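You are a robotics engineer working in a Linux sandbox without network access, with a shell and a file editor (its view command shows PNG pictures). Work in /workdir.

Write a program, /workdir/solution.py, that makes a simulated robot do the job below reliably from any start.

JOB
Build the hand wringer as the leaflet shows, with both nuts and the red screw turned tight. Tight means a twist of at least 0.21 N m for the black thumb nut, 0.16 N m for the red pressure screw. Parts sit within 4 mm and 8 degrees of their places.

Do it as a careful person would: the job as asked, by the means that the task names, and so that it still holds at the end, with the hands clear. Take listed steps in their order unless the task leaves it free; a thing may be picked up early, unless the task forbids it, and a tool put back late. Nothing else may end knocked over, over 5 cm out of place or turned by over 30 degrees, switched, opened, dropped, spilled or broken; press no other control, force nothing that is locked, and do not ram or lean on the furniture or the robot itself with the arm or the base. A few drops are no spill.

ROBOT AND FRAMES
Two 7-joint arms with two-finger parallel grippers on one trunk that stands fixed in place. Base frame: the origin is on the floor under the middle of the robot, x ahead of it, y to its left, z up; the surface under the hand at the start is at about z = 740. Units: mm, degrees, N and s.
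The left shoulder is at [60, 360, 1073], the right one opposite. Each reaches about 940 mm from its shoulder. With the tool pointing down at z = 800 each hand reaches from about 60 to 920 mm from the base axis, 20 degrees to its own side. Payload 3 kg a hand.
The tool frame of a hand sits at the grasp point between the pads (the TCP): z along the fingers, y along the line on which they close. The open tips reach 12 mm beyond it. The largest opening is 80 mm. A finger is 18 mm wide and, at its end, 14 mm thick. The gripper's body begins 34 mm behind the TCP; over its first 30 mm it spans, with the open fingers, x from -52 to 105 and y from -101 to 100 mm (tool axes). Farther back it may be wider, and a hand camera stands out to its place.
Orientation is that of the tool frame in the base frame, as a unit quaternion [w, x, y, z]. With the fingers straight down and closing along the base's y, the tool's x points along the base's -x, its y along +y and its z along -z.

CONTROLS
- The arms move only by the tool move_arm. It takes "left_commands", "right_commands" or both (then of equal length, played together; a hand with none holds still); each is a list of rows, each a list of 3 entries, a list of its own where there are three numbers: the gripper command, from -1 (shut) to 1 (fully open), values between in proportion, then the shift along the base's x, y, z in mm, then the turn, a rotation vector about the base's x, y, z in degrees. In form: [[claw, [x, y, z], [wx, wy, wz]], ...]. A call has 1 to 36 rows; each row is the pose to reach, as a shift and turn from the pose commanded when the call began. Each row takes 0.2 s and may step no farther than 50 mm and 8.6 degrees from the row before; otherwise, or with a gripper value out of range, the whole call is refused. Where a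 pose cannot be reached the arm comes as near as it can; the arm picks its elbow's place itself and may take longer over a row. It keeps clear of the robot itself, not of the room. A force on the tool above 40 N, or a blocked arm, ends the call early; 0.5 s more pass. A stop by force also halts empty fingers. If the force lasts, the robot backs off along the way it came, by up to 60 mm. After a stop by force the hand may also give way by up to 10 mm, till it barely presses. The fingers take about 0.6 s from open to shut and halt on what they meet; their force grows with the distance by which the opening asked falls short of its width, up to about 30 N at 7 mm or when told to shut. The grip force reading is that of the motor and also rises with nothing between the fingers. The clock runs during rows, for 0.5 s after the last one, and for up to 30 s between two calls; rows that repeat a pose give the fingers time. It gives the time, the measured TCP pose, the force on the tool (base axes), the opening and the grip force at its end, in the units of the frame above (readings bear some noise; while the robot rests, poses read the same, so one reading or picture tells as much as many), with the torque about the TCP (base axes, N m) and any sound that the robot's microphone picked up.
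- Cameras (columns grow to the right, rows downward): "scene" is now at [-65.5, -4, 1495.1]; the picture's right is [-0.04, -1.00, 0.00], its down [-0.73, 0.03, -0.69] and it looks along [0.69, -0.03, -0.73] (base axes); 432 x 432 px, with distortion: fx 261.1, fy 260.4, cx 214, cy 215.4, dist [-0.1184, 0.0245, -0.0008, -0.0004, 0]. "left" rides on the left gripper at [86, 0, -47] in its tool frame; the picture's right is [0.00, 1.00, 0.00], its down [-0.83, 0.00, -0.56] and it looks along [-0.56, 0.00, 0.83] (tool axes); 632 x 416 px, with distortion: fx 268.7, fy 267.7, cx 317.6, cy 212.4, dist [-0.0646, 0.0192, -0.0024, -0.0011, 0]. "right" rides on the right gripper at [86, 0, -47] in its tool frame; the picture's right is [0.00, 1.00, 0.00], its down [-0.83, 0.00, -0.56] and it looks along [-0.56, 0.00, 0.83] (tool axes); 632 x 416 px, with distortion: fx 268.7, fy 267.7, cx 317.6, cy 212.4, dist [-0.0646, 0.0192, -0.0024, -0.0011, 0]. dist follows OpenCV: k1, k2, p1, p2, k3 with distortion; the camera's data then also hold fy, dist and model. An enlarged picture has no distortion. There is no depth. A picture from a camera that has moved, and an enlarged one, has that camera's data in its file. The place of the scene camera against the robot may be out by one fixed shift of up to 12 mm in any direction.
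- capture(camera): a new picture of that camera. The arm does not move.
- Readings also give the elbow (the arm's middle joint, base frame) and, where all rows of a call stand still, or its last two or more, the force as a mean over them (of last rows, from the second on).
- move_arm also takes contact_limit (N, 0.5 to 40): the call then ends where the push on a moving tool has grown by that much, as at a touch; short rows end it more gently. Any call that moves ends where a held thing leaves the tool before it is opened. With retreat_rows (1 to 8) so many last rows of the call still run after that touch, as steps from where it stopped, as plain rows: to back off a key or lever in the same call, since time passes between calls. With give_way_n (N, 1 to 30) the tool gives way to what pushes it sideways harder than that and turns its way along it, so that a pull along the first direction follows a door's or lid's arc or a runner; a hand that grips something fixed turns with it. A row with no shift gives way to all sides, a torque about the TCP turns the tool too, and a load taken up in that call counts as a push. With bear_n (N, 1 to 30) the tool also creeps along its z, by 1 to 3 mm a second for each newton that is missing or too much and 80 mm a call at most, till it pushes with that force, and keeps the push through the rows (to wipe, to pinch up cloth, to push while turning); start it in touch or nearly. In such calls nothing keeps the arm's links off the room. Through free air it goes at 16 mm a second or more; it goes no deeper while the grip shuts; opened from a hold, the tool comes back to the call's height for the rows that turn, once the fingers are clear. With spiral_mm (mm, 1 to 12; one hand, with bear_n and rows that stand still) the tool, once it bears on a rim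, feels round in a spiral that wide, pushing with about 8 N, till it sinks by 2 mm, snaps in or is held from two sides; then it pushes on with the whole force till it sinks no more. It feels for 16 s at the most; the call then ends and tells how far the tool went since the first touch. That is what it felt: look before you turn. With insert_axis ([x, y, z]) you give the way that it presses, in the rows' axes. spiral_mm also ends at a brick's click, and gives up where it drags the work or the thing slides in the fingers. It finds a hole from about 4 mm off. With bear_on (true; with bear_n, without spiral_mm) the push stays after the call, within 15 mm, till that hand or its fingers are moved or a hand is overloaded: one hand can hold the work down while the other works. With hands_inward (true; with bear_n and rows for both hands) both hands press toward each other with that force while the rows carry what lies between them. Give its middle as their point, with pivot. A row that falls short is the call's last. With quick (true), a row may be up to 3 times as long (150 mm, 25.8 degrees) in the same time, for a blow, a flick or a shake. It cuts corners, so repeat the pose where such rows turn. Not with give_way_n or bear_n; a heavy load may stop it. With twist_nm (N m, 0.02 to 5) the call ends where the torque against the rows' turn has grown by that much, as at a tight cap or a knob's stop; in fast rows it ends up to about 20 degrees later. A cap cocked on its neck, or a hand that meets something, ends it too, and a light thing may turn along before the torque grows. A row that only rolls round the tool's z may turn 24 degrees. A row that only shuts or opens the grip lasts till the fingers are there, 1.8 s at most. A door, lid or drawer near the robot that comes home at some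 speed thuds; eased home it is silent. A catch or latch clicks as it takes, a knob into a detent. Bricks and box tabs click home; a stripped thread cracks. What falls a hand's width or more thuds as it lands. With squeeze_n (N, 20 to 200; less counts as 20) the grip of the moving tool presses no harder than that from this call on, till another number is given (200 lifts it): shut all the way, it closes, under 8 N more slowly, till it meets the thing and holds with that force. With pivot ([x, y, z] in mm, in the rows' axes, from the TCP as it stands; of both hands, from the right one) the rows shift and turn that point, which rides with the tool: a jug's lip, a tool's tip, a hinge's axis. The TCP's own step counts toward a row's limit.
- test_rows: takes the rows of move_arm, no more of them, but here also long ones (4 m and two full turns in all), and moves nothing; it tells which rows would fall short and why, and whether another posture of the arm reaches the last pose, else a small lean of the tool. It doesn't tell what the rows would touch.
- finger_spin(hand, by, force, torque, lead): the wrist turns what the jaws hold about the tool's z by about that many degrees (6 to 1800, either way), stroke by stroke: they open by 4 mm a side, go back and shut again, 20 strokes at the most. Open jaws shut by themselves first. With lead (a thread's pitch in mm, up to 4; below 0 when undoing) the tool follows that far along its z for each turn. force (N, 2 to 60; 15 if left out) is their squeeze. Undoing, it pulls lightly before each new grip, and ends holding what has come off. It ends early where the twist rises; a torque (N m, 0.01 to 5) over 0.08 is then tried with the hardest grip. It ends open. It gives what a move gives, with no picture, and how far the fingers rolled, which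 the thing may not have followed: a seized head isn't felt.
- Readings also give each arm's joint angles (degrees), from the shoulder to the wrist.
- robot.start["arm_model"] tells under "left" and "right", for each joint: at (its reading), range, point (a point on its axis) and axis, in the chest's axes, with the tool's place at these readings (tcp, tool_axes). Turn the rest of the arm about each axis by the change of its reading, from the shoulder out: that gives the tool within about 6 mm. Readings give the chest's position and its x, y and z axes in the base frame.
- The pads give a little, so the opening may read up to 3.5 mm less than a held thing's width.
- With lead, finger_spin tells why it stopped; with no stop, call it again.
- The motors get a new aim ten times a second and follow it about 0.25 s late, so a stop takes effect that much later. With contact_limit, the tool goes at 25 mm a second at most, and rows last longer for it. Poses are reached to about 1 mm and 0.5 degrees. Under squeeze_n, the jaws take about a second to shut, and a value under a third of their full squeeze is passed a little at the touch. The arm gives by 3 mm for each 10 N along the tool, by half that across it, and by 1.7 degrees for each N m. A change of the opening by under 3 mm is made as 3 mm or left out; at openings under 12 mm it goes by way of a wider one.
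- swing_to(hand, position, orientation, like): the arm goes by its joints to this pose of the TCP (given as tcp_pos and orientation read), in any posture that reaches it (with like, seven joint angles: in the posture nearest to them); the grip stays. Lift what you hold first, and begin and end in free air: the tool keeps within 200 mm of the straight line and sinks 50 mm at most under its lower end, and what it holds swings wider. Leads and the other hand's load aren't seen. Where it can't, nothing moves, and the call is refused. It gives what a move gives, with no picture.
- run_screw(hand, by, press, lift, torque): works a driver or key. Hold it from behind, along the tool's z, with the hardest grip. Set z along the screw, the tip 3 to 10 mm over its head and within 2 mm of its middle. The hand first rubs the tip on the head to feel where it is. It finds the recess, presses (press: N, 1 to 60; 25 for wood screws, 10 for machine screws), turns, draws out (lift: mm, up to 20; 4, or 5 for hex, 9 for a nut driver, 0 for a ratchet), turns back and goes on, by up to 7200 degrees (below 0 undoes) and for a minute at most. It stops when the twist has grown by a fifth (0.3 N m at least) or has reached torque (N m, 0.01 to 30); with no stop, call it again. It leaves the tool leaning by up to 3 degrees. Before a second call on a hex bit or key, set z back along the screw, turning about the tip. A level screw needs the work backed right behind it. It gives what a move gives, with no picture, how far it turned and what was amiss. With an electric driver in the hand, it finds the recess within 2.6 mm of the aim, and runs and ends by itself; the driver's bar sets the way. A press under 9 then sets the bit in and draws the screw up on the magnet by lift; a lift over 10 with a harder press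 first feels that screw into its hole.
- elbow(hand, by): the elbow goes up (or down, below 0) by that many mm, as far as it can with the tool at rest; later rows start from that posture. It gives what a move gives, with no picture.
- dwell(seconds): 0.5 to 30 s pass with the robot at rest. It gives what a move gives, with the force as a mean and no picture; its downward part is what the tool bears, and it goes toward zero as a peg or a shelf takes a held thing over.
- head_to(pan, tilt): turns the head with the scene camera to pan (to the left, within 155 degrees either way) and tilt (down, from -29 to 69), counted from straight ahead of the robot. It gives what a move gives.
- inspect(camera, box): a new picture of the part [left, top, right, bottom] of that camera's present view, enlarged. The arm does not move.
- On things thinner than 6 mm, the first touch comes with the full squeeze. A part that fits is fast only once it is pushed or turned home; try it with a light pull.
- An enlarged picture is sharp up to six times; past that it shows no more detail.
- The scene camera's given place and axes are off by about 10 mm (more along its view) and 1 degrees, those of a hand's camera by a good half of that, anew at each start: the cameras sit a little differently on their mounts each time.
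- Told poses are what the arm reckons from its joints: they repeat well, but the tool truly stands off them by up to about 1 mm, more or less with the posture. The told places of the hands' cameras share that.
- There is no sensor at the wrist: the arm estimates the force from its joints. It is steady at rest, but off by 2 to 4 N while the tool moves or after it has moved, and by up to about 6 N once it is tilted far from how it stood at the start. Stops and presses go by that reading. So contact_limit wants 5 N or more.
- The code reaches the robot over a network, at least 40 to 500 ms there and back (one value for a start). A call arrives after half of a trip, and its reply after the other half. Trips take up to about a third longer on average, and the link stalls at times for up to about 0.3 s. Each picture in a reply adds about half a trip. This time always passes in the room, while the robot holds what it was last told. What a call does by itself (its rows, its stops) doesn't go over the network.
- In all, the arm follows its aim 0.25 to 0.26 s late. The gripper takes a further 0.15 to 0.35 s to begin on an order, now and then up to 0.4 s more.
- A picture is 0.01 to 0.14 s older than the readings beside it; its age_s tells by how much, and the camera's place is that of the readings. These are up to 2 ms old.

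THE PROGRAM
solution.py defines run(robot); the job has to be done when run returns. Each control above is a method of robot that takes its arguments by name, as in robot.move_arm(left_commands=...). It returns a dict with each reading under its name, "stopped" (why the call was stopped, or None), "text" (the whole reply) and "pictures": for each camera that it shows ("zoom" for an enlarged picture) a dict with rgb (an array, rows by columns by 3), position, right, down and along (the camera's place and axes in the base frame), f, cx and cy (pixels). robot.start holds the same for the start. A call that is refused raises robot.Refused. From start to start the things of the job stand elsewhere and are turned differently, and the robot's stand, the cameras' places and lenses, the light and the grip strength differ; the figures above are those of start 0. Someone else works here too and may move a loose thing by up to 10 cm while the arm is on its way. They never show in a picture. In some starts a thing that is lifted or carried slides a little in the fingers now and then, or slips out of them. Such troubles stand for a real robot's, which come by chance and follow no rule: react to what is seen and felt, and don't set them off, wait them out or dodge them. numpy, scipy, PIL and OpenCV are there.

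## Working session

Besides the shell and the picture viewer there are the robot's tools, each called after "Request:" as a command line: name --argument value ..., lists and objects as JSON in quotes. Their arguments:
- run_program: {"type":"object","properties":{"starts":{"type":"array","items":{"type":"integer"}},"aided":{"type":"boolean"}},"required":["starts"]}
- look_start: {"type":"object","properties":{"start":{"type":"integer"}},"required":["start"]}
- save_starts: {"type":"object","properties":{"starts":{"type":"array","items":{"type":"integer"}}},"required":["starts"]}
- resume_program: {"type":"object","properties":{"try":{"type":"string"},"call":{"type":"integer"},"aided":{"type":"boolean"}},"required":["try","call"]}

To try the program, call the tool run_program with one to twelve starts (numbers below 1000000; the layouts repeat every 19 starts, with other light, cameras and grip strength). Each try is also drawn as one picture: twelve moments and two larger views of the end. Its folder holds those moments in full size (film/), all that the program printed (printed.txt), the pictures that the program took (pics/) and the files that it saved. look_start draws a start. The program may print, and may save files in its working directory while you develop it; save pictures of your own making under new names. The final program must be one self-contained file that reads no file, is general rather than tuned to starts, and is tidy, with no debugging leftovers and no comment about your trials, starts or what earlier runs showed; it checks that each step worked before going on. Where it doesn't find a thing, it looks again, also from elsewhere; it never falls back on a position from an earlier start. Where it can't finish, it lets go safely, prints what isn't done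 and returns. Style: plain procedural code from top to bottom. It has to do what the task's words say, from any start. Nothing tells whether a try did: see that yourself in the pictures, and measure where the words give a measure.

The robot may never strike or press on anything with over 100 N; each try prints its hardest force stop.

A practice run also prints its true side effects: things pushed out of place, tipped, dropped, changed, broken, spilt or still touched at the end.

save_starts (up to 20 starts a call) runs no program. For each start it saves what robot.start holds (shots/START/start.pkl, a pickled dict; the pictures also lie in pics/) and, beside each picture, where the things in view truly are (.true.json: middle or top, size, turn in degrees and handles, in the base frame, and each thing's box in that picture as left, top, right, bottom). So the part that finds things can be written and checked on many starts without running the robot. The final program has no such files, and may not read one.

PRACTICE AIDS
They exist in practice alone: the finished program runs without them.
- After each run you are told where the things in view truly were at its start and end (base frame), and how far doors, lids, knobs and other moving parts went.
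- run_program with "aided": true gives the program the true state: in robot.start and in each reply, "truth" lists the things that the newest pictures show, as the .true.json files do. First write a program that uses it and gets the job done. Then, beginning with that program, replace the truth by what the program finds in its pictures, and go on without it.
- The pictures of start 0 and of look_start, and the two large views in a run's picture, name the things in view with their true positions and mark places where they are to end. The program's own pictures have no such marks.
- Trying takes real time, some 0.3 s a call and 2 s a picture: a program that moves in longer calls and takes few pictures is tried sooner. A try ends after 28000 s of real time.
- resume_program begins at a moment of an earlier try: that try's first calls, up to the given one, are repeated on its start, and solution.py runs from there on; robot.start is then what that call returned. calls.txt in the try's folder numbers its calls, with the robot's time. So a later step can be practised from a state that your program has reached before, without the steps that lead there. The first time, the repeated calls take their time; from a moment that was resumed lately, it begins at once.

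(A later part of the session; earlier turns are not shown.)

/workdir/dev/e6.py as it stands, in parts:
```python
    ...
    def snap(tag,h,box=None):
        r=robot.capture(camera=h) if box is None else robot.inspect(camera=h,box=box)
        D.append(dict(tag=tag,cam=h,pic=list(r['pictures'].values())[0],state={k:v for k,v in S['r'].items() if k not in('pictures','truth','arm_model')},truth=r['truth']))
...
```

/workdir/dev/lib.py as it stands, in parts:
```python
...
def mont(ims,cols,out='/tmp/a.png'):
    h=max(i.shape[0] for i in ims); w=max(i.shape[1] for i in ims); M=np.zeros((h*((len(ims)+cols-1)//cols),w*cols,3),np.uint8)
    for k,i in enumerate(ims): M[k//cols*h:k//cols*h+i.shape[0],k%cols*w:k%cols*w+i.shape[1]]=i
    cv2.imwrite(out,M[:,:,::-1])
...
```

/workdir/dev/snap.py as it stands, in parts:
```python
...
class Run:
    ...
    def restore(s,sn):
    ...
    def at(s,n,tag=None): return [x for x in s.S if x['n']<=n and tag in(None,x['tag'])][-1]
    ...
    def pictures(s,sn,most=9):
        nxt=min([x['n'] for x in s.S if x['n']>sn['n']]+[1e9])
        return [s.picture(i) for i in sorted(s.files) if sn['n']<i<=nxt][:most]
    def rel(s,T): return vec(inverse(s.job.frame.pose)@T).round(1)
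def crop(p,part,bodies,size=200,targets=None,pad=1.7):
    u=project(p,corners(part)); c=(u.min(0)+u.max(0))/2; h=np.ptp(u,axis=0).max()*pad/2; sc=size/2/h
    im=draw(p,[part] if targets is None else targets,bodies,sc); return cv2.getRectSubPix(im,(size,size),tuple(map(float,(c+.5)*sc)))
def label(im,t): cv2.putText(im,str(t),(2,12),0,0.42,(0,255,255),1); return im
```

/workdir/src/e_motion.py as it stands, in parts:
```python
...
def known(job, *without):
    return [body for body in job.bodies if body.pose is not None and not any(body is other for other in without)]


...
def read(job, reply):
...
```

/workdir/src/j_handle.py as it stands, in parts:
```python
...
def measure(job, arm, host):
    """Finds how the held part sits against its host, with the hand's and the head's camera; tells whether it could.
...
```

```bash
cd /workdir; ls runs/021_start24/pics; cat dev/replay.py; cat dev/k1.py | head -n 20
```

```text
000_left.json
000_left.png
000_right.json
000_right.png
000_scene.json
000_scene.png
005_scene.json
005_scene.png
006_zoom.json
006_zoom.png
008_scene.json
008_scene.png
009_zoom.json
009_zoom.png
011_scene.json
011_scene.png
012_zoom.json
012_zoom.png
import sys,pickle,glob,cv2,re,numpy as np,os
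d='/workdir/runs/'+sys.argv[1]
R=[]; f=open(d+'/rec.pkl','rb')
try:
    while True: R.append(pickle.load(f))
except EOFError: pass
files=[x for x in sorted(glob.glob(d+'/pics/*.png'),key=lambda x:int(os.path.basename(x).split('_')[0])) if 'zoom' in x]
class Robot:
    class Refused(Exception): pass
    def __init__(s):
        s.start=R[0][2]; s.i=0
        for p in s.start['pictures'].values(): p['rgb']=cv2.imdecode(p['rgb'],1)
    def __getattr__(s,n):
        def g(**k):
            s.i+=1
            if s.i>=len(R) or R[s.i][0]!=n: print('diverged at',s.i,n); raise EOFError
            r=R[s.i][2]
            if n=='inspect': r['pictures']['zoom']['rgb']=cv2.imread(files.pop(0))[:,:,::-1].copy()
            return r
        return g
src=open(d+'/solution.py').read()
if '_snap' not in src:
    h=open('/workdir/dev/hook2.py').read(); src=src.replace('_run=run\n',h[h.index('def _snap'):]+'_run=run\n')
G={}; exec(src,G); G['_J'].update(replay=True,logfile='/tmp/replay_%s.txt'%sys.argv[1],dir=d)
try: G['run'](Robot())
except EOFError: pass
G['_save']()
exec(open('/workdir/dev/lib.py').read())
def records(d):
    out=[]; f=open(d+'/rec.pkl','rb')
    try:
        while True: out.append(pickle.load(f))
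    except EOFError: return out
def fk(model,q,chest):
    T=shift(*chest); pts=[]; axs=[]
    J=[dict(point=p,axis=a,at=t) for p,a,t in zip(model['point'],model['axis'],model['at'])]
    for j,a in zip(J,q):
        pts.append(apply(T,j['point'])); axs.append(T[:3,:3]@j['axis']); T=T@turn_about(np.array(j['point'],float),np.array(j['axis'])*(a-j['at']))
    return np.array(pts),np.array(axs)
def samples(pat):
  D=[]
  for d in sorted(glob.glob(pat)):
    R=records(d); job=Record(arms=[Record(name=n,side=s,shoulder=np.array([60,360*s,1073]),held=None) for n,s in (('left',1),('right',-1))])
    for l in open(d+'/log.txt'):
        if 'POSE' in l and 'True' in l:
            n,k,r=R[int(l.split('#')[1].split()[0])]; read(job,r); arm=job.arms['right' in l]
            D.append((d[-2:],Record(**vars(arm)),*fk(R[0][2]['arm_model'][arm.name],arm.joints,(0,0,1073))))
```

```bash
cd /workdir; export OMP_NUM_THREADS=1; dev/F 021_start25 | awk '$1>1621 && $1<1648' | cut -c1-140; cat > dev/n13.py <<'EOF'
exec(open('/workdir/dev/snap.py').read())
r=Run(sys.argv[1]); ims=[]
for n in sys.argv[2:]:
    sn=r.at(int(n)-1,'measure'); job,part,arm=r.restore(sn); P=r.pictures(sn,2); Q=list(P); photograph=lambda *a:Q.pop(0)
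    host=job.parts[10] if 'screw' in part.name else job.frame
    print(r.rel(part.pose),measure(job,arm,host),r.rel(part.pose))
    for p in P: ims.append(label(crop(p,part,known(job),300,[part,host],2.5),p.n))
mont(ims,4)
EOF
python3 dev/n13.py 021_start25 764 767; python3 -c "
import cv2,numpy as np
a=cv2.imread('/tmp/a.png'); b=cv2.imread('/workdir/runs/021_start24/pics/006_zoom.png'); print(b.shape); b=cv2.resize(b,(500,500)); c=np.zeros((800,1200,3),np.uint8); c[:300]=a[:300]; c[300:,:500]=b; cv2.imwrite('/tmp/a.png',c)"
```

```text
1621.9 #758 measure True [23.2 125. 254.1 -0.1 -0.1 120.] in [1.8 -0.2 16.9 0.3 -0. 0.] 0.94 0.3
1626.0 #761 measure True [22. 128.2 229.5 0.5 0.1 120.] in [1.1 -0. 13.5 0.2 -0.1 0.] 0.76 0.2
1628.7 #764 measure True [22.1 127.2 227.2 -0.1 -0.2 119.9] in [0.8 -0. 14.6 0.2 0. 0.] 0.78 0.2
1632.5 #765 move_arm right [637.3, 127.5, 981.2] F [0.8, 2.0, 1.8] o 26.6 r5 touch
1632.5 #767 measure True [22. 127.6 220. -0.1 -0.2 119.9] in [0.7 0.1 13.2 0.2 -0. 0.] 0.87 0.2
1635.5 #770 measure True [21.9 126.5 227. -0.1 -0.2 119.9] in [0.3 -0.1 13.7 0.2 -0.1 0.] 0.8 0.2
1638.2 #773 measure True [22.9 127.5 226.8 -0.1 -0.2 119.9] in [0.7 -0.3 13.3 0.2 -0.1 0.] 0.77 0.2
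1641.1 #776 measure True [21.9 126.6 227. 0.2 0.7 120.] in [0.4 0. 12.3 0.3 0. -0.] 0.84 0.2
1644.6 #777 move_arm right [637.5, 127.3, 981.1] F [2.0, -0.1, 1.1] o 26.6 r4 touch
1646.2 #780 measure True [22. 127.5 226.4 -0.1 -0.2 120.] in [0.3 -0.1 13.1 0.2 0. 0.] 0.78 0.2
[ 22.3 126.9 228.3  -0.2  -0.2 119.9] True [ 22.1 127.2 227.2  -0.1  -0.2 119.9]
[ 22.  127.4 218.6  -0.1  -0.2 119.9] True [ 22.  127.6 220.   -0.1  -0.2 119.9]
(432, 432, 3)
```

View /tmp/a.png

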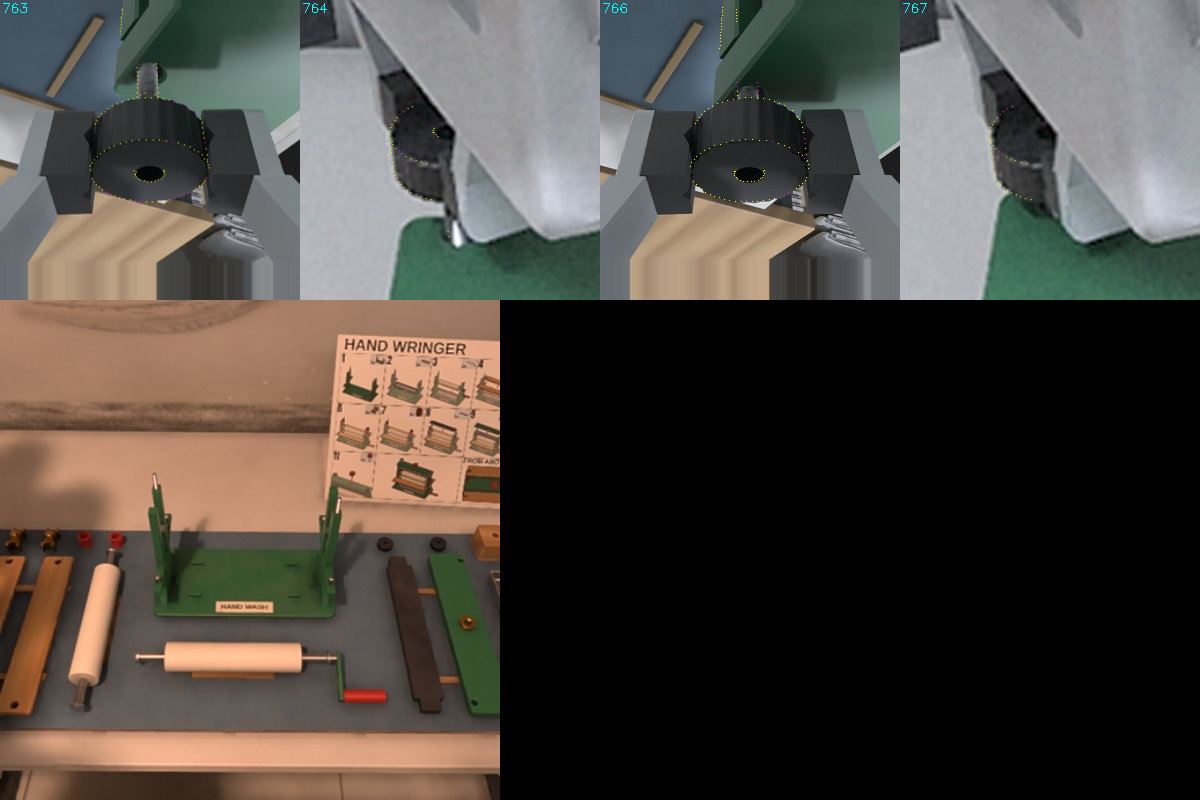

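Request:
save_starts --starts '[100,101,102,103,104,105,106,107,108,109,110,111,112,113,114,115,116,117,118,119]'

```text
shots/100: start.pkl, pics/000_scene.true.json, pics/000_right.true.json, pics/000_left.true.json
shots/101: start.pkl, pics/000_scene.true.json, pics/000_right.true.json, pics/000_left.true.json
shots/102: start.pkl, pics/000_scene.true.json, pics/000_right.true.json, pics/000_left.true.json
shots/103: start.pkl, pics/000_scene.true.json, pics/000_right.true.json, pics/000_left.true.json
shots/104: start.pkl, pics/000_scene.true.json, pics/000_right.true.json, pics/000_left.true.json
shots/105: start.pkl, pics/000_scene.true.json, pics/000_right.true.json, pics/000_left.true.json
shots/106: start.pkl, pics/000_scene.true.json, pics/000_right.true.json, pics/000_left.true.json
shots/107: start.pkl, pics/000_scene.true.json, pics/000_right.true.json, pics/000_left.true.json
shots/108: start.pkl, pics/000_scene.true.json, pics/000_right.true.json, pics/000_left.true.json
shots/109: start.pkl, pics/000_scene.true.json, pics/000_right.true.json, pics/000_left.true.json
shots/110: start.pkl, pics/000_scene.true.json, pics/000_right.true.json, pics/000_left.true.json
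shots/111: start.pkl, pics/000_scene.true.json, pics/000_right.true.json, pics/000_left.true.json
shots/112: start.pkl, pics/000_scene.true.json, pics/000_right.true.json, pics/000_left.true.json
shots/113: start.pkl, pics/000_scene.true.json, pics/000_right.true.json, pics/000_left.true.json
shots/114: start.pkl, pics/000_scene.true.json, pics/000_right.true.json, pics/000_left.true.json
shots/115: start.pkl, pics/000_scene.true.json, pics/000_right.true.json, pics/000_left.true.json
shots/116: start.pkl, pics/000_scene.true.json, pics/000_right.true.json, pics/000_left.true.json
shots/117: start.pkl, pics/000_scene.true.json, pics/000_right.true.json, pics/000_left.true.json
shots/118: start.pkl, pics/000_scene.true.json, pics/000_right.true.json, pics/000_left.true.json
shots/119: start.pkl, pics/000_scene.true.json, pics/000_right.true.json, pics/000_left.true.json
```

Request:
save_starts --starts '[120,121,122,123,124,125,126,127,128,129,130,131,132,133,134,135,136,137,138,139]'

```text
shots/120: start.pkl, pics/000_scene.true.json, pics/000_right.true.json, pics/000_left.true.json
shots/121: start.pkl, pics/000_scene.true.json, pics/000_right.true.json, pics/000_left.true.json
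shots/122: start.pkl, pics/000_scene.true.json, pics/000_right.true.json, pics/000_left.true.json
shots/123: start.pkl, pics/000_scene.true.json, pics/000_right.true.json, pics/000_left.true.json
shots/124: start.pkl, pics/000_scene.true.json, pics/000_right.true.json, pics/000_left.true.json
shots/125: start.pkl, pics/000_scene.true.json, pics/000_right.true.json, pics/000_left.true.json
shots/126: start.pkl, pics/000_scene.true.json, pics/000_right.true.json, pics/000_left.true.json
shots/127: start.pkl, pics/000_scene.true.json, pics/000_right.true.json, pics/000_left.true.json
shots/128: start.pkl, pics/000_scene.true.json, pics/000_right.true.json, pics/000_left.true.json
shots/129: start.pkl, pics/000_scene.true.json, pics/000_right.true.json, pics/000_left.true.json
shots/130: start.pkl, pics/000_scene.true.json, pics/000_right.true.json, pics/000_left.true.json
shots/131: start.pkl, pics/000_scene.true.json, pics/000_right.true.json, pics/000_left.true.json
shots/132: start.pkl, pics/000_scene.true.json, pics/000_right.true.json, pics/000_left.true.json
shots/133: start.pkl, pics/000_scene.true.json, pics/000_right.true.json, pics/000_left.true.json
shots/134: start.pkl, pics/000_scene.true.json, pics/000_right.true.json, pics/000_left.true.json
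shots/135: start.pkl, pics/000_scene.true.json, pics/000_right.true.json, pics/000_left.true.json
shots/136: start.pkl, pics/000_scene.true.json, pics/000_right.true.json, pics/000_left.true.json
shots/137: start.pkl, pics/000_scene.true.json, pics/000_right.true.json, pics/000_left.true.json
shots/138: start.pkl, pics/000_scene.true.json, pics/000_right.true.json, pics/000_left.true.json
shots/139: start.pkl, pics/000_scene.true.json, pics/000_right.true.json, pics/000_left.true.json
```

```bash
cd /workdir; python3 - <<'EOF'
import cv2,numpy as np,glob
ims=[]
for s in range(100,140):
    im=cv2.imread(glob.glob('shots/%d/pics/*scene.png'%s)[0])[110:300,70:360]; im=cv2.resize(im,(160,105),interpolation=cv2.INTER_AREA); cv2.putText(im,str(s),(2,12),0,0.4,(0,255,255),1); ims.append(im)
cv2.imwrite('/tmp/a.png',np.vstack([np.hstack(ims[k:k+8]) for k in range(0,40,8)]))
EOF
```

```text
(no output)
```

View /tmp/a.png

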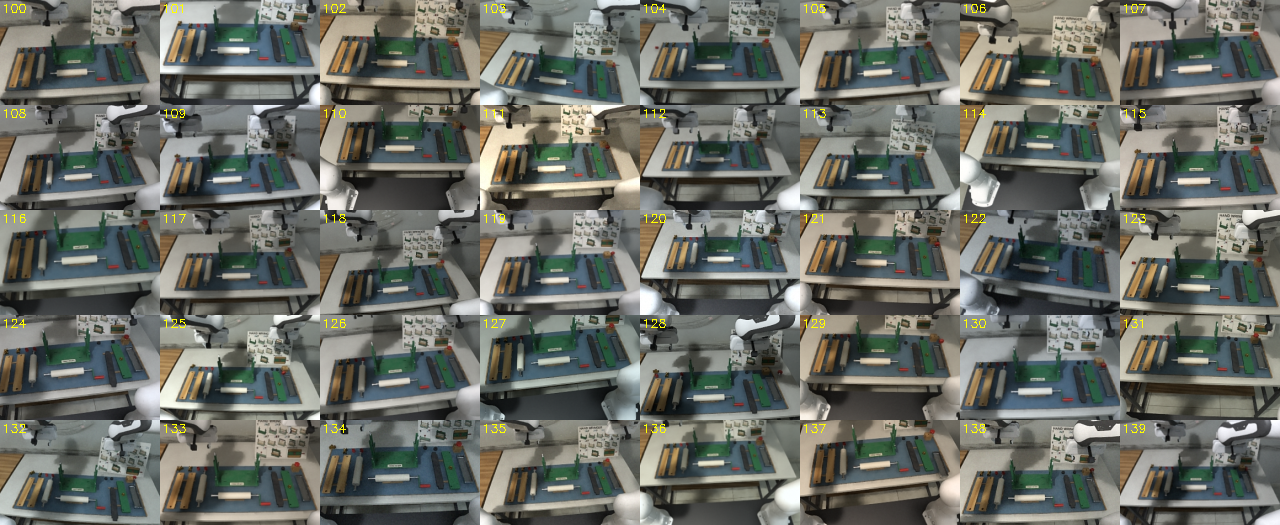

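```bash
cd /workdir && wc -l src/*.py && cat dev/hook.py dev/hook2.py dev/mk.py dev/sub.py dev/S dev/F
```

```text
  150 src/a_geometry.py
  117 src/b_models.py
  171 src/c_vision.py
  121 src/d_search.py
  265 src/e_motion.py
   90 src/f_parts.py
  145 src/g_survey.py
   98 src/h_locate.py
   81 src/i_plan.py
  259 src/j_handle.py
 1497 total

# ---- development hooks (not part of the final program)
import pickle as _pk, time as _time, traceback as _tb, io as _io
np.set_printoptions(precision=2,suppress=True,linewidth=200)
_J={}
def log(*a):
    with open(_J.get('logfile','log.txt'),'a') as f: print('%6.1f #%d'%(_J.get('t',0),_J.get('n',0)),*a,file=f)
def vec(T): return None if T is None else np.r_[T[:3,3],turn_vector(T)].round(2)
class _Rec:
    def __init__(s,r):
        s.r=r; s.start=r.start; s.Refused=r.Refused; s.f=None
        if not _J.get('replay'): s.f=_J['rec']=_io.BytesIO(); s.dump('start',{},r.start)
    def dump(s,n,k,r):
        if s.f is None: return
        r=dict(r); r['pictures']={c:dict(p,rgb=cv2.imencode('.png',p['rgb'],[cv2.IMWRITE_PNG_COMPRESSION,1])[1] if n=='start' else None) for c,p in r.get('pictures',{}).items()}
        _pk.dump((n,k,r),s.f); s.f.flush()
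    def __getattr__(s,n):
        def f(**k):
            r=getattr(s.r,n)(**k); s.dump(n,k,r); _J['n']=_J.get('n',0)+1; _J['t']=r.get('time_s',_J.get('t',0))
            if 'truth' in r: _J['truth']=r['truth']
            if n in('elbow','swing_to'): log('   ',n,k['hand'],r[k['hand']+'_joint angles'],r['stopped'] or '')
            if n in('move_arm','finger_spin'):
                h=k.get('hand') or ('left' if 'left_commands' in k else 'right')
                if r['stopped'] or n=='finger_spin' or norm(r[h+'_contact_force'])>9: log('   ',n,h,r[h+'_tcp_pos'],'F',r[h+'_contact_force'],'o',r[h+'_opening'],r.get('fingers rolled',''),(r['stopped'] or '')[:150])
            return r
        return f
def _wrap(name,after):
    if name not in globals(): return
    g=globals()[name]
    def f(*a,**k):
        t=_time.process_time(); r=g(*a,**k); _J['dt']=round(_time.process_time()-t,1); after(r,*a,**k); return r
    globals()[name]=f
def rel(T): return None if T is None else vec(inverse(_J['job'].frame.pose)@T).round(1)
_wrap('set_up',lambda r,*a:_J.update(job=r))
_wrap('find_frame',lambda r,job:log('frame',vec(job.frame.pose),job.scene.gain,_J['dt']))
_wrap('calibrate',lambda r,job,v:log('calibrated',vec(job.frame.pose),*[(vec(a.camera.mount),a.camera.gain) for a in job.arms],_J['dt']))
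_wrap('calibrate_scene',lambda r,job:log('scene',vec(job.scene.mount),_J['dt']))
_wrap('travel',lambda r,job,arm,goal,*a,**k:r or log('TRAVEL FAILED',arm.name,vec(goal),vec(arm.tool)))
#MORE
_run=run
def run(robot):
    try: _run(_Rec(robot))
    except EOFError: raise
    except Exception: log(_tb.format_exc()); print(_tb.format_exc()[-600:])
    log('end cpu',_time.process_time())
    _save()
    if 'rec' in _J:
        with open('rec.pkl','wb') as f: f.write(_J['rec'].getvalue())
_wrap('support',lambda r,*a:_J.update(sup=round(float(r),2)))
_wrap('find_leaflet',lambda r,job,arm:log('leaflet',r,rel(job.leaflet.pose)))
_wrap('take_stock',lambda r,job,p:log('stock',_J['dt'],[(p.name[:9],None if p.pose is None else rel(p.pose)[:3].round().tolist()) for p in job.parts if p.seat is None]))
_wrap('look_closely',lambda r,job,part:log('look',part.name,r,rel(part.pose),_J['sup'],_J['dt']))
_wrap('plan',lambda r,job,part,*a:log('plan',part.name,*((None,) if r is None else (r.arm.name,round(r.cost,1),'w',r.grip.width,r.grip.opening,'pick',rel(part.pose@r.same@r.grip.pose@DOWN),'put',rel(r.goal@r.grip.pose@DOWN))),_J['dt']))
_wrap('grasp',lambda r,job,part,m:log('grasp',r,m.arm.gap,rel(part.pose),_J['sup']))
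_wrap('measure',lambda r,job,arm,h:log('  measure',r,rel(arm.held.pose),'tool in part',vec(inverse(arm.hold)@DOWN).round(1),_J['sup'],_J['dt']))
_wrap('insert',lambda r,job,arm,*a:log('insert',r,arm.gap))
_wrap('put_down',lambda r,*a:log('put down'))
_wrap('twist_borne',lambda r,job,arm,*a:log('  borne',round(r,2),arm.moment[2],arm.joints[6],arm.tool[2,3]))
_wrap('recognise',lambda r,*a:_J.update(sup=round(float(r[0]),2)))
_wrap('tighten',lambda r,*a:log('tighten',r))
_wrap('install',lambda r,job,part,seat:log('DONE',part.name,np.round(misfit(part,job.frame.pose@seat),1)))
_wrap('survey_frame',lambda r,*a:log('survey frame'))
_wrap('hang_crank',lambda r,job:job.parts[1].seat is not None and log('  crank',rel(job.parts[1].pose)[4],'frame',vec(job.frame.pose)[[0,1,5]]))
def _snap(tag,part=None,arm=None):
    job=_J['job']
    _J.setdefault('snaps',[]).append(dict(tag=tag,n=_J.get('n',0),part=next((k for k,b in enumerate(job.bodies) if b is part),None),arm=arm and arm.name,poses=[b.pose for b in job.bodies],seats=[p.seat for p in job.parts],leaf=job.leaflet.shape.high[1],
        arms=[{k:v for k,v in vars(a).items() if k not in('camera','held','balked')}|dict(held=next((k for k,b in enumerate(job.bodies) if b is a.held),None),balked=list(a.balked)) for a in job.arms],
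        cams=[(c.mount,c.gain,c.place) for c in (job.scene,job.arms[0].camera,job.arms[1].camera)]))
def _before(name,fn):
    if name not in globals(): return
    g=globals()[name]
    def f(*a,**k): fn(*a,**k); return g(*a,**k)
    globals()[name]=f
_before('measure',lambda job,arm,*a:_snap('measure',arm.held,arm))
_before('look_closely',lambda job,part,*a:_snap('look',part))
_before('grasp',lambda job,part,m:_snap('grasp',part,m.arm))
_before('plan_seating',lambda job,part,*a:_snap('plan',part))
_before('look_everywhere',lambda job,part,*a:_snap('everywhere',part))
def _save():
    with open(_J.get('dir','.')+'/snaps.pkl','wb') as f: _pk.dump(_J.get('snaps',[]),f)
import glob,sys,os
s=''.join(open(f).read() for f in sorted(glob.glob('/workdir/src/*.py')))
for f in sys.argv[1:]:
    if f!='clean': s+=open(f).read()
if 'clean' not in sys.argv:
    s+=open('/workdir/dev/hook.py').read().replace('#MORE',open('/workdir/dev/hook2.py').read() if os.path.exists('/workdir/dev/hook2.py') else '')
open('/workdir/solution.py','w').write(s.rstrip()+'\n'); compile(s,'s','exec'); print(len(s.split('\n')),'lines')
def sub(f,a,b):
    f='/workdir/'+(f if '/' in f else 'src/'+f+'.py'); s=open(f).read(); assert s.count(a)==1,(f,a,s.count(a)); open(f,'w').write(s.replace(a,b))
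def redef(f,name,text):
    import re
    f='/workdir/'+(f if '/' in f else 'src/'+f+'.py'); s=open(f).read(); m=re.search(r'^def %s\(.*?(?=\n\n\n|\Z)'%name,s,re.S|re.M); assert m,name
    open(f,'w').write(s[:m.start()]+text.strip('\n')+(s[m.end():] or '\n'))
#!/bin/bash
# one line per try
for d in /workdir/runs/$1_start*; do n=$(basename $d); echo -n "${n#*start}: "; /workdir/dev/F $n | awk '/ crank [-0-9]/{printf "c%s ", $4} /plan .* None/{printf "N "} /grasp True 17/{printf "g "} /grasp False/{printf "GF "} /insert False/{printf "IF "} /DONE/{printf "%s|", substr($5,1,2)} /measure False/{printf "MF "} /look.*False/{printf "LF "} /put down/{printf "PD "} /left the tool/{printf "SLIP "} /FAILED/{printf "TF "} /swing/{printf "SW "} /borne/{b=$4; k++} /tighten/{printf "%s%d:%s ", substr($4,1,1),k,b; k=0} /Traceback/{printf "EXC "} /end cpu/{printf " t%d",$1} END{print ""}'; done
#!/bin/bash
sed 's/  */ /g; s/\[ /[/g; s/ \]/]/g; s/stopped in row \([0-9]*\) ([a-z]* hand): the/r\1/; s/force on the tool changed by.*/touch/; s/tool in part/in/; s/; the commanded.*//' /workdir/runs/$1/log.txt | grep -v -E "${X:-elbow}"
```

```bash
cd /workdir && cat src/j_handle.py
```

```text
# ---------------------------------------------------------------- handling a part

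HOVER = 55
SLIPS = ([turn(a * Y) for a in (0, 12, -12, 25, -25, 45, -45)]
         + [shift(x, 0, z) for x, z in ((0, 8), (9, 0), (-9, 0), (18, 0), (-18, 0))])
NUDGES = [(0, 0), (0, 0), (0.8, 0), (-0.8, 0), (0, 0.8), (0, -0.8), (0, 0)]


def above(tool):
    """The pose from which the tool comes down with the fingers passing on both sides of a part."""
    return shift(*HOVER * unit(Z - tool[:3, 1] * tool[2, 1])) @ tool


def let_go(job, arm, opening):
    arm.held = None
    set_fingers(job, arm, opening)
    slide(job, arm, above(arm.tool), 9)
    arm.opening = 80


def grasp(job, part, move):
    """Checks from just above that the part is still there, comes down and closes; tells whether it is held."""
    arm, grip = move.arm, move.grip
    part.pose = part.pose @ move.same
    arm.opening = grip.opening
    if travel(job, arm, above(part.pose @ grip.start), HOVER):
        picture = photograph(job, arm.camera, corners(part), 12)
        trial = Record(shape=part.shape, pose=part.pose)
        fit([picture], [trial], known(job, part), [freedom([trial], (3, 3, 0.02, 0.01, 0.01, 2), shift(*middle(part)))], NEAR)
        if support([picture], trial, known(job, part)) > SURE - 0.1 and norm(middle(trial) - middle(part)) < 5:
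            part.pose = trial.pose
            tool = part.pose @ grip.start
            if feel(job, arm, tool, via=[above(tool)]) or norm(arm.tool[:3, 3] - tool[:3, 3]) < 3:
                set_fingers(job, arm, 0)
                if abs(arm.gap - grip.width) < 4:
                    arm.held, arm.hold, arm.width, arm.seen = part, inverse(grip.pose), arm.gap, None
                    return True
            arm.balked.append(tool)
            let_go(job, arm, grip.opening)
    arm.opening = 80
    return False


def measure(job, arm, host):
    """Finds how the held part sits against its host, with the hand's and the head's camera; tells whether it could.
    How it sits in the fingers is worked out at first sight, and again when it no longer looks the same."""
    part, pose = arm.held, arm.held.pose
    others = known(job, part)
    region = np.vstack([corners(part), corners(part) - 14 * Z])
    near, far = pictures = [photograph(job, arm.camera, region, 12), photograph(job, job.scene, region, 25)]
    part.pose = pose if arm.seen is None else near.pose @ arm.seen

    def cameras():
        return [freedom([near, part], (0.8, 0.1), arm.tool), freedom([far], (1.5, 0.1))]

    def in_hand(share):
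        return [freedom([part], np.multiply((4, 0.3, 4, 0.2, 5, 0.2), share), arm.tool),
                freedom([part], np.multiply(part.spread, share / 12))]

    fit(pictures, [host] + [part] * (arm.seen is not None), [part] + others, cameras(), (5, 3, 2, 1.5))
    start = part.pose
    results = [(0 if arm.seen is None else support(pictures, part, others) + 0.2, start)]
    for slip in SLIPS:
        part.pose = arm.tool @ slip @ inverse(arm.tool) @ start
        fit(pictures, [part], others, in_hand(1), (9, 6, 4, 2.5, 1.5))
        results.append((support(pictures, part, others) + 0.1 * (slip is SLIPS[0]), part.pose))
        if best_of(results)[0] > 0.75:
            break
    part.pose = best_of(results)[1]
    if part.pose is not start:
        fit(pictures, [part, host], [part] + others, in_hand(0.5) + cameras(), (3, 2, 1.5, 1, 1))
    if max(support(pictures, part, others), support([near], part, others)) < SURE - 0.15:
        part.pose = pose
        return False
    arm.hold, arm.seen = inverse(arm.tool) @ part.pose, inverse(near.pose) @ part.pose
    return True


def line_up(job, arm, goal, host):
    """Brings the held part to a goal in free air, by sight; tells whether it is still held and seen."""
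    part = arm.held
    ends = np.outer((1, -1), Y) * part.shape.high[1]
    for _ in range(3):
        if not (holding(arm) and measure(job, arm, host)):
            return False
        target = nearest(part, goal)
        if np.abs((apply(target, ends) - apply(part.pose, ends)) * (1, 1, 0.25)).max() < 0.4:
            break
        feel(job, arm, target @ inverse(arm.hold))
    return True


def insert(job, arm, seat, host):
    """Takes the held part down to its seat, stage by stage; tells whether it got there."""
    part = arm.held
    heights = part.stages + [part.drop - 1]
    if not (travel(job, arm, shift(z=heights[0] + 30) @ seat @ inverse(arm.hold)) and holding(arm) and measure(job, arm, host)):
        return False
    last = shift(z=part.drop + 2.5) @ nearest(part, seat) @ inverse(arm.hold)
    if not np.isfinite(stance_cost(terrain(job, part), arm, last[None])[0]):
        return False
    feel(job, arm, shift(z=heights[0]) @ nearest(part, seat) @ inverse(arm.hold), 5)
    stage, nudges = 0, list(NUDGES)
    while nudges and line_up(job, arm, shift(*nudges[0], heights[stage]) @ seat, host):
        feel(job, arm, shift(*nudges[0], heights[stage + 1]) @ nearest(part, seat) @ inverse(arm.hold))
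        through = misfit(part, shift(z=heights[stage + 1]) @ seat)[0] < 4
        if through and stage + 2 < len(heights):
            stage += 1
            continue
        if through and holding(arm) and measure(job, arm, host):
            ends = np.outer((1, -1), Y) * part.shape.high[1]
            if (apply(part.pose, ends) - apply(nearest(part, seat), ends))[:, 2].max() < part.drop + 3:
                return True
        nudges.pop(0)
        slide(job, arm, shift(z=heights[stage] + nearest(part, seat)[2, 3] - part.pose[2, 3]) @ arm.tool, 5)
    return False


def put_down(job, arm):
    """Sets the held part on a free patch of the board, as upright as the grip allows, and lets go."""
    part = arm.held
    goals, costs = resting_places(job, part)
    for height in (45, -1):
        tools = goals @ inverse(arm.hold)
        totals = costs + stance_cost(terrain(job, part), arm, tools, np.full(len(tools), arm.gap + 8))
        if height < 0:
            totals = totals.clip(0, 40) + norm(tools - arm.tool, axis=(1, 2)) / 10 + norm(turn_vector(tools @ inverse(arm.tool)), axis=1) / 8
        tool = shift(z=height) @ tools[totals.argmin()]
        if height < 0:
            feel(job, arm, tool, via=between(arm, arm.tool, shift(z=25) @ tool, 5))
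        elif travel(job, arm, tool) and holding(arm):
            measure(job, arm, job.board)
        elif holding(arm):
            raise Unfinished(f'there is no room to put the {part.name} down')
        else:
            break
    lost = not holding(arm)
    let_go(job, arm, arm.width + 14)
    if lost:
        part.pose = None


def twist_borne(job, arm, most):
    """Grips what lies between the fingers, winds it on and lets go. Gives the twist that it bore: the change
    in the wrist's moment as the fingers open, which is free of the reading's bias."""
    set_fingers(job, arm, 0)
    drive(job, arm, [arm.tool @ turn(roll * Z) for roll in range(3, 61, 3)], twist_nm=most)
    wound = arm.moment
    set_fingers(job, arm, arm.width + 14)
    return dot(arm.moment - wound, arm.tool[:3, 2])


def tighten(job, arm, goal):
    """Spins the held part down its thread and lets go; tells whether it has borne more than the twist asked for."""
    part, arm.held = arm.held, None
    start, lowest = arm.tool, (goal @ inverse(arm.hold))[2, 3] + 1
    rolled, borne, stops = 0, 0, 0
    while borne < part.torque + 0.09 and stops < 5 and rolled < 360 * (part.drop + 8) / part.pitch:
        if borne < part.torque / 2:
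            reply = order(job, 'finger_spin', hand=arm.name, by=720, lead=part.pitch, force=25, torque=part.torque + 0.05)
            rolled += max(reply['fingers rolled'], 180)
        else:
            stops += 1
        set_fingers(job, arm, arm.width + 14)
        home = shift(z=max(lowest - start[2, 3], -rolled / 360 * part.pitch)) @ start
        slide(job, arm, home, 3)
        borne = twist_borne(job, arm, part.torque + 0.2)
        slide(job, arm, home, 3)
    let_go(job, arm, arm.width + 16)
    part.pose = nearest(part, goal)
    return borne > part.torque + 0.02


def coaxial(job, arm):
    """Whether the held part can be spun just as it is held."""
    off_axis = norm(inverse(arm.hold)[:2, 3])
    return (angle(arm.tool[:3, 2], -Z) < 3 and off_axis < 1.5
            and np.isfinite(spin_cost(terrain(job, arm.held), arm, arm.tool[None])[0]))


def install(job, part, seat):
    """Works on one part until it is seen in its seat and, if it has a thread, has been felt tight."""
    host = next((other for other in job.parts if other.name == part.host), job.frame)
    tight, awkward = not part.pitch, 11
    for _ in range(12):
        locate(job, part)
        goal = host.pose @ (seat if host is job.frame else inverse(host.seat) @ seat)
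        off, turned = misfit(part, goal)
        if off < 3.3 and turned < 6.5 and tight:
            part.seat = seat
            return
        off_thread, tilt = misfit(part, shift(z=part.drop / 2) @ goal)
        if part.pitch and off_thread < part.drop / 2 + 4 and tilt < 15:
            part.pose = turn_about(middle(part), swing(part.pose[:3, 2], Z)) @ part.pose
            move = plan_spin(job, part)
            tight = move is not None and grasp(job, part, move) and tighten(job, move.arm, goal)
            continue
        move = direct = plan_seating(job, part, goal)
        if direct is None or direct.cost > awkward:
            move = plan_regrip(job, part) or direct
        if move is None:
            raise Unfinished(f'the {part.name} cannot be gripped where it lies')
        arm = move.arm
        if not grasp(job, part, move):
            continue
        lifted = slide(job, arm, above(arm.tool), 5, contact_limit=18)
        if lifted and move is direct and insert(job, arm, shift(z=-part.drop) @ move.goal, host):
            if part.pitch and coaxial(job, arm):
                tight = tighten(job, arm, goal)
            else:
                let_go(job, arm, arm.width + part.release)
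                part.pose = part.pose if part.pitch else goal
        elif not holding(arm):
            let_go(job, arm, arm.width)
            part.pose = None
        elif lifted:
            put_down(job, arm)
            awkward += 4
        else:
            let_go(job, arm, move.grip.opening)
    raise Unfinished(f'the {part.name} would not go into its place')


def hang_crank(job):
    """Turns the crank roller, by its body or by its handle, until the crank hangs straight down."""
    roller = next(part for part in job.parts if part.name == 'crank roller')
    for _ in range(4):
        if not look_closely(job, roller) or angle(roller.pose[:3, 2], Z) < 4:
            return
        wanted = roller.pose[:3, 1] * dot(roller.pose[:3, 1], swing(roller.pose[:3, 2], Z))
        goals = np.array([turn_about(roller.pose[:3, 3], share * wanted) @ roller.pose for share in (1, 0.5)])
        move = plan(job, roller, roller.grips + CRANK_GRIPS, goals, lambda *_: np.array([0, 5]), 0)
        if move is None:
            return
        change = move.goal @ inverse(roller.pose)
        if grasp(job, roller, move):
            feel(job, move.arm, change @ move.arm.tool, 1)
            let_go(job, move.arm, move.grip.opening)


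def run(robot):
    job = set_up(robot)
    try:
        get_to_know(job)
        for sort in job.kit:
            for seat in sort.seats:
                spare = [part for part in job.parts if part.name == sort.name and part.seat is None]
                install(job, min(spare, key=lambda part: np.inf if part.pose is None else -abs(part.pose[2, 2])), seat)
            if sort.name in ('crank roller', 'top bar'):
                hang_crank(job)
    except (Unfinished, robot.Refused) as trouble:
        print('Stopped:', trouble)
    for arm in job.arms if job.frame.pose is not None else ():
        with suppress(Unfinished, robot.Refused):
            if arm.held is not None:
                put_down(job, arm)
            travel(job, arm, arm.park)
    missing = [part.name for part in job.parts if part.grips and part.seat is None]
    print('Not done: ' + ', '.join(missing) if missing else 'The wringer is built.')
```

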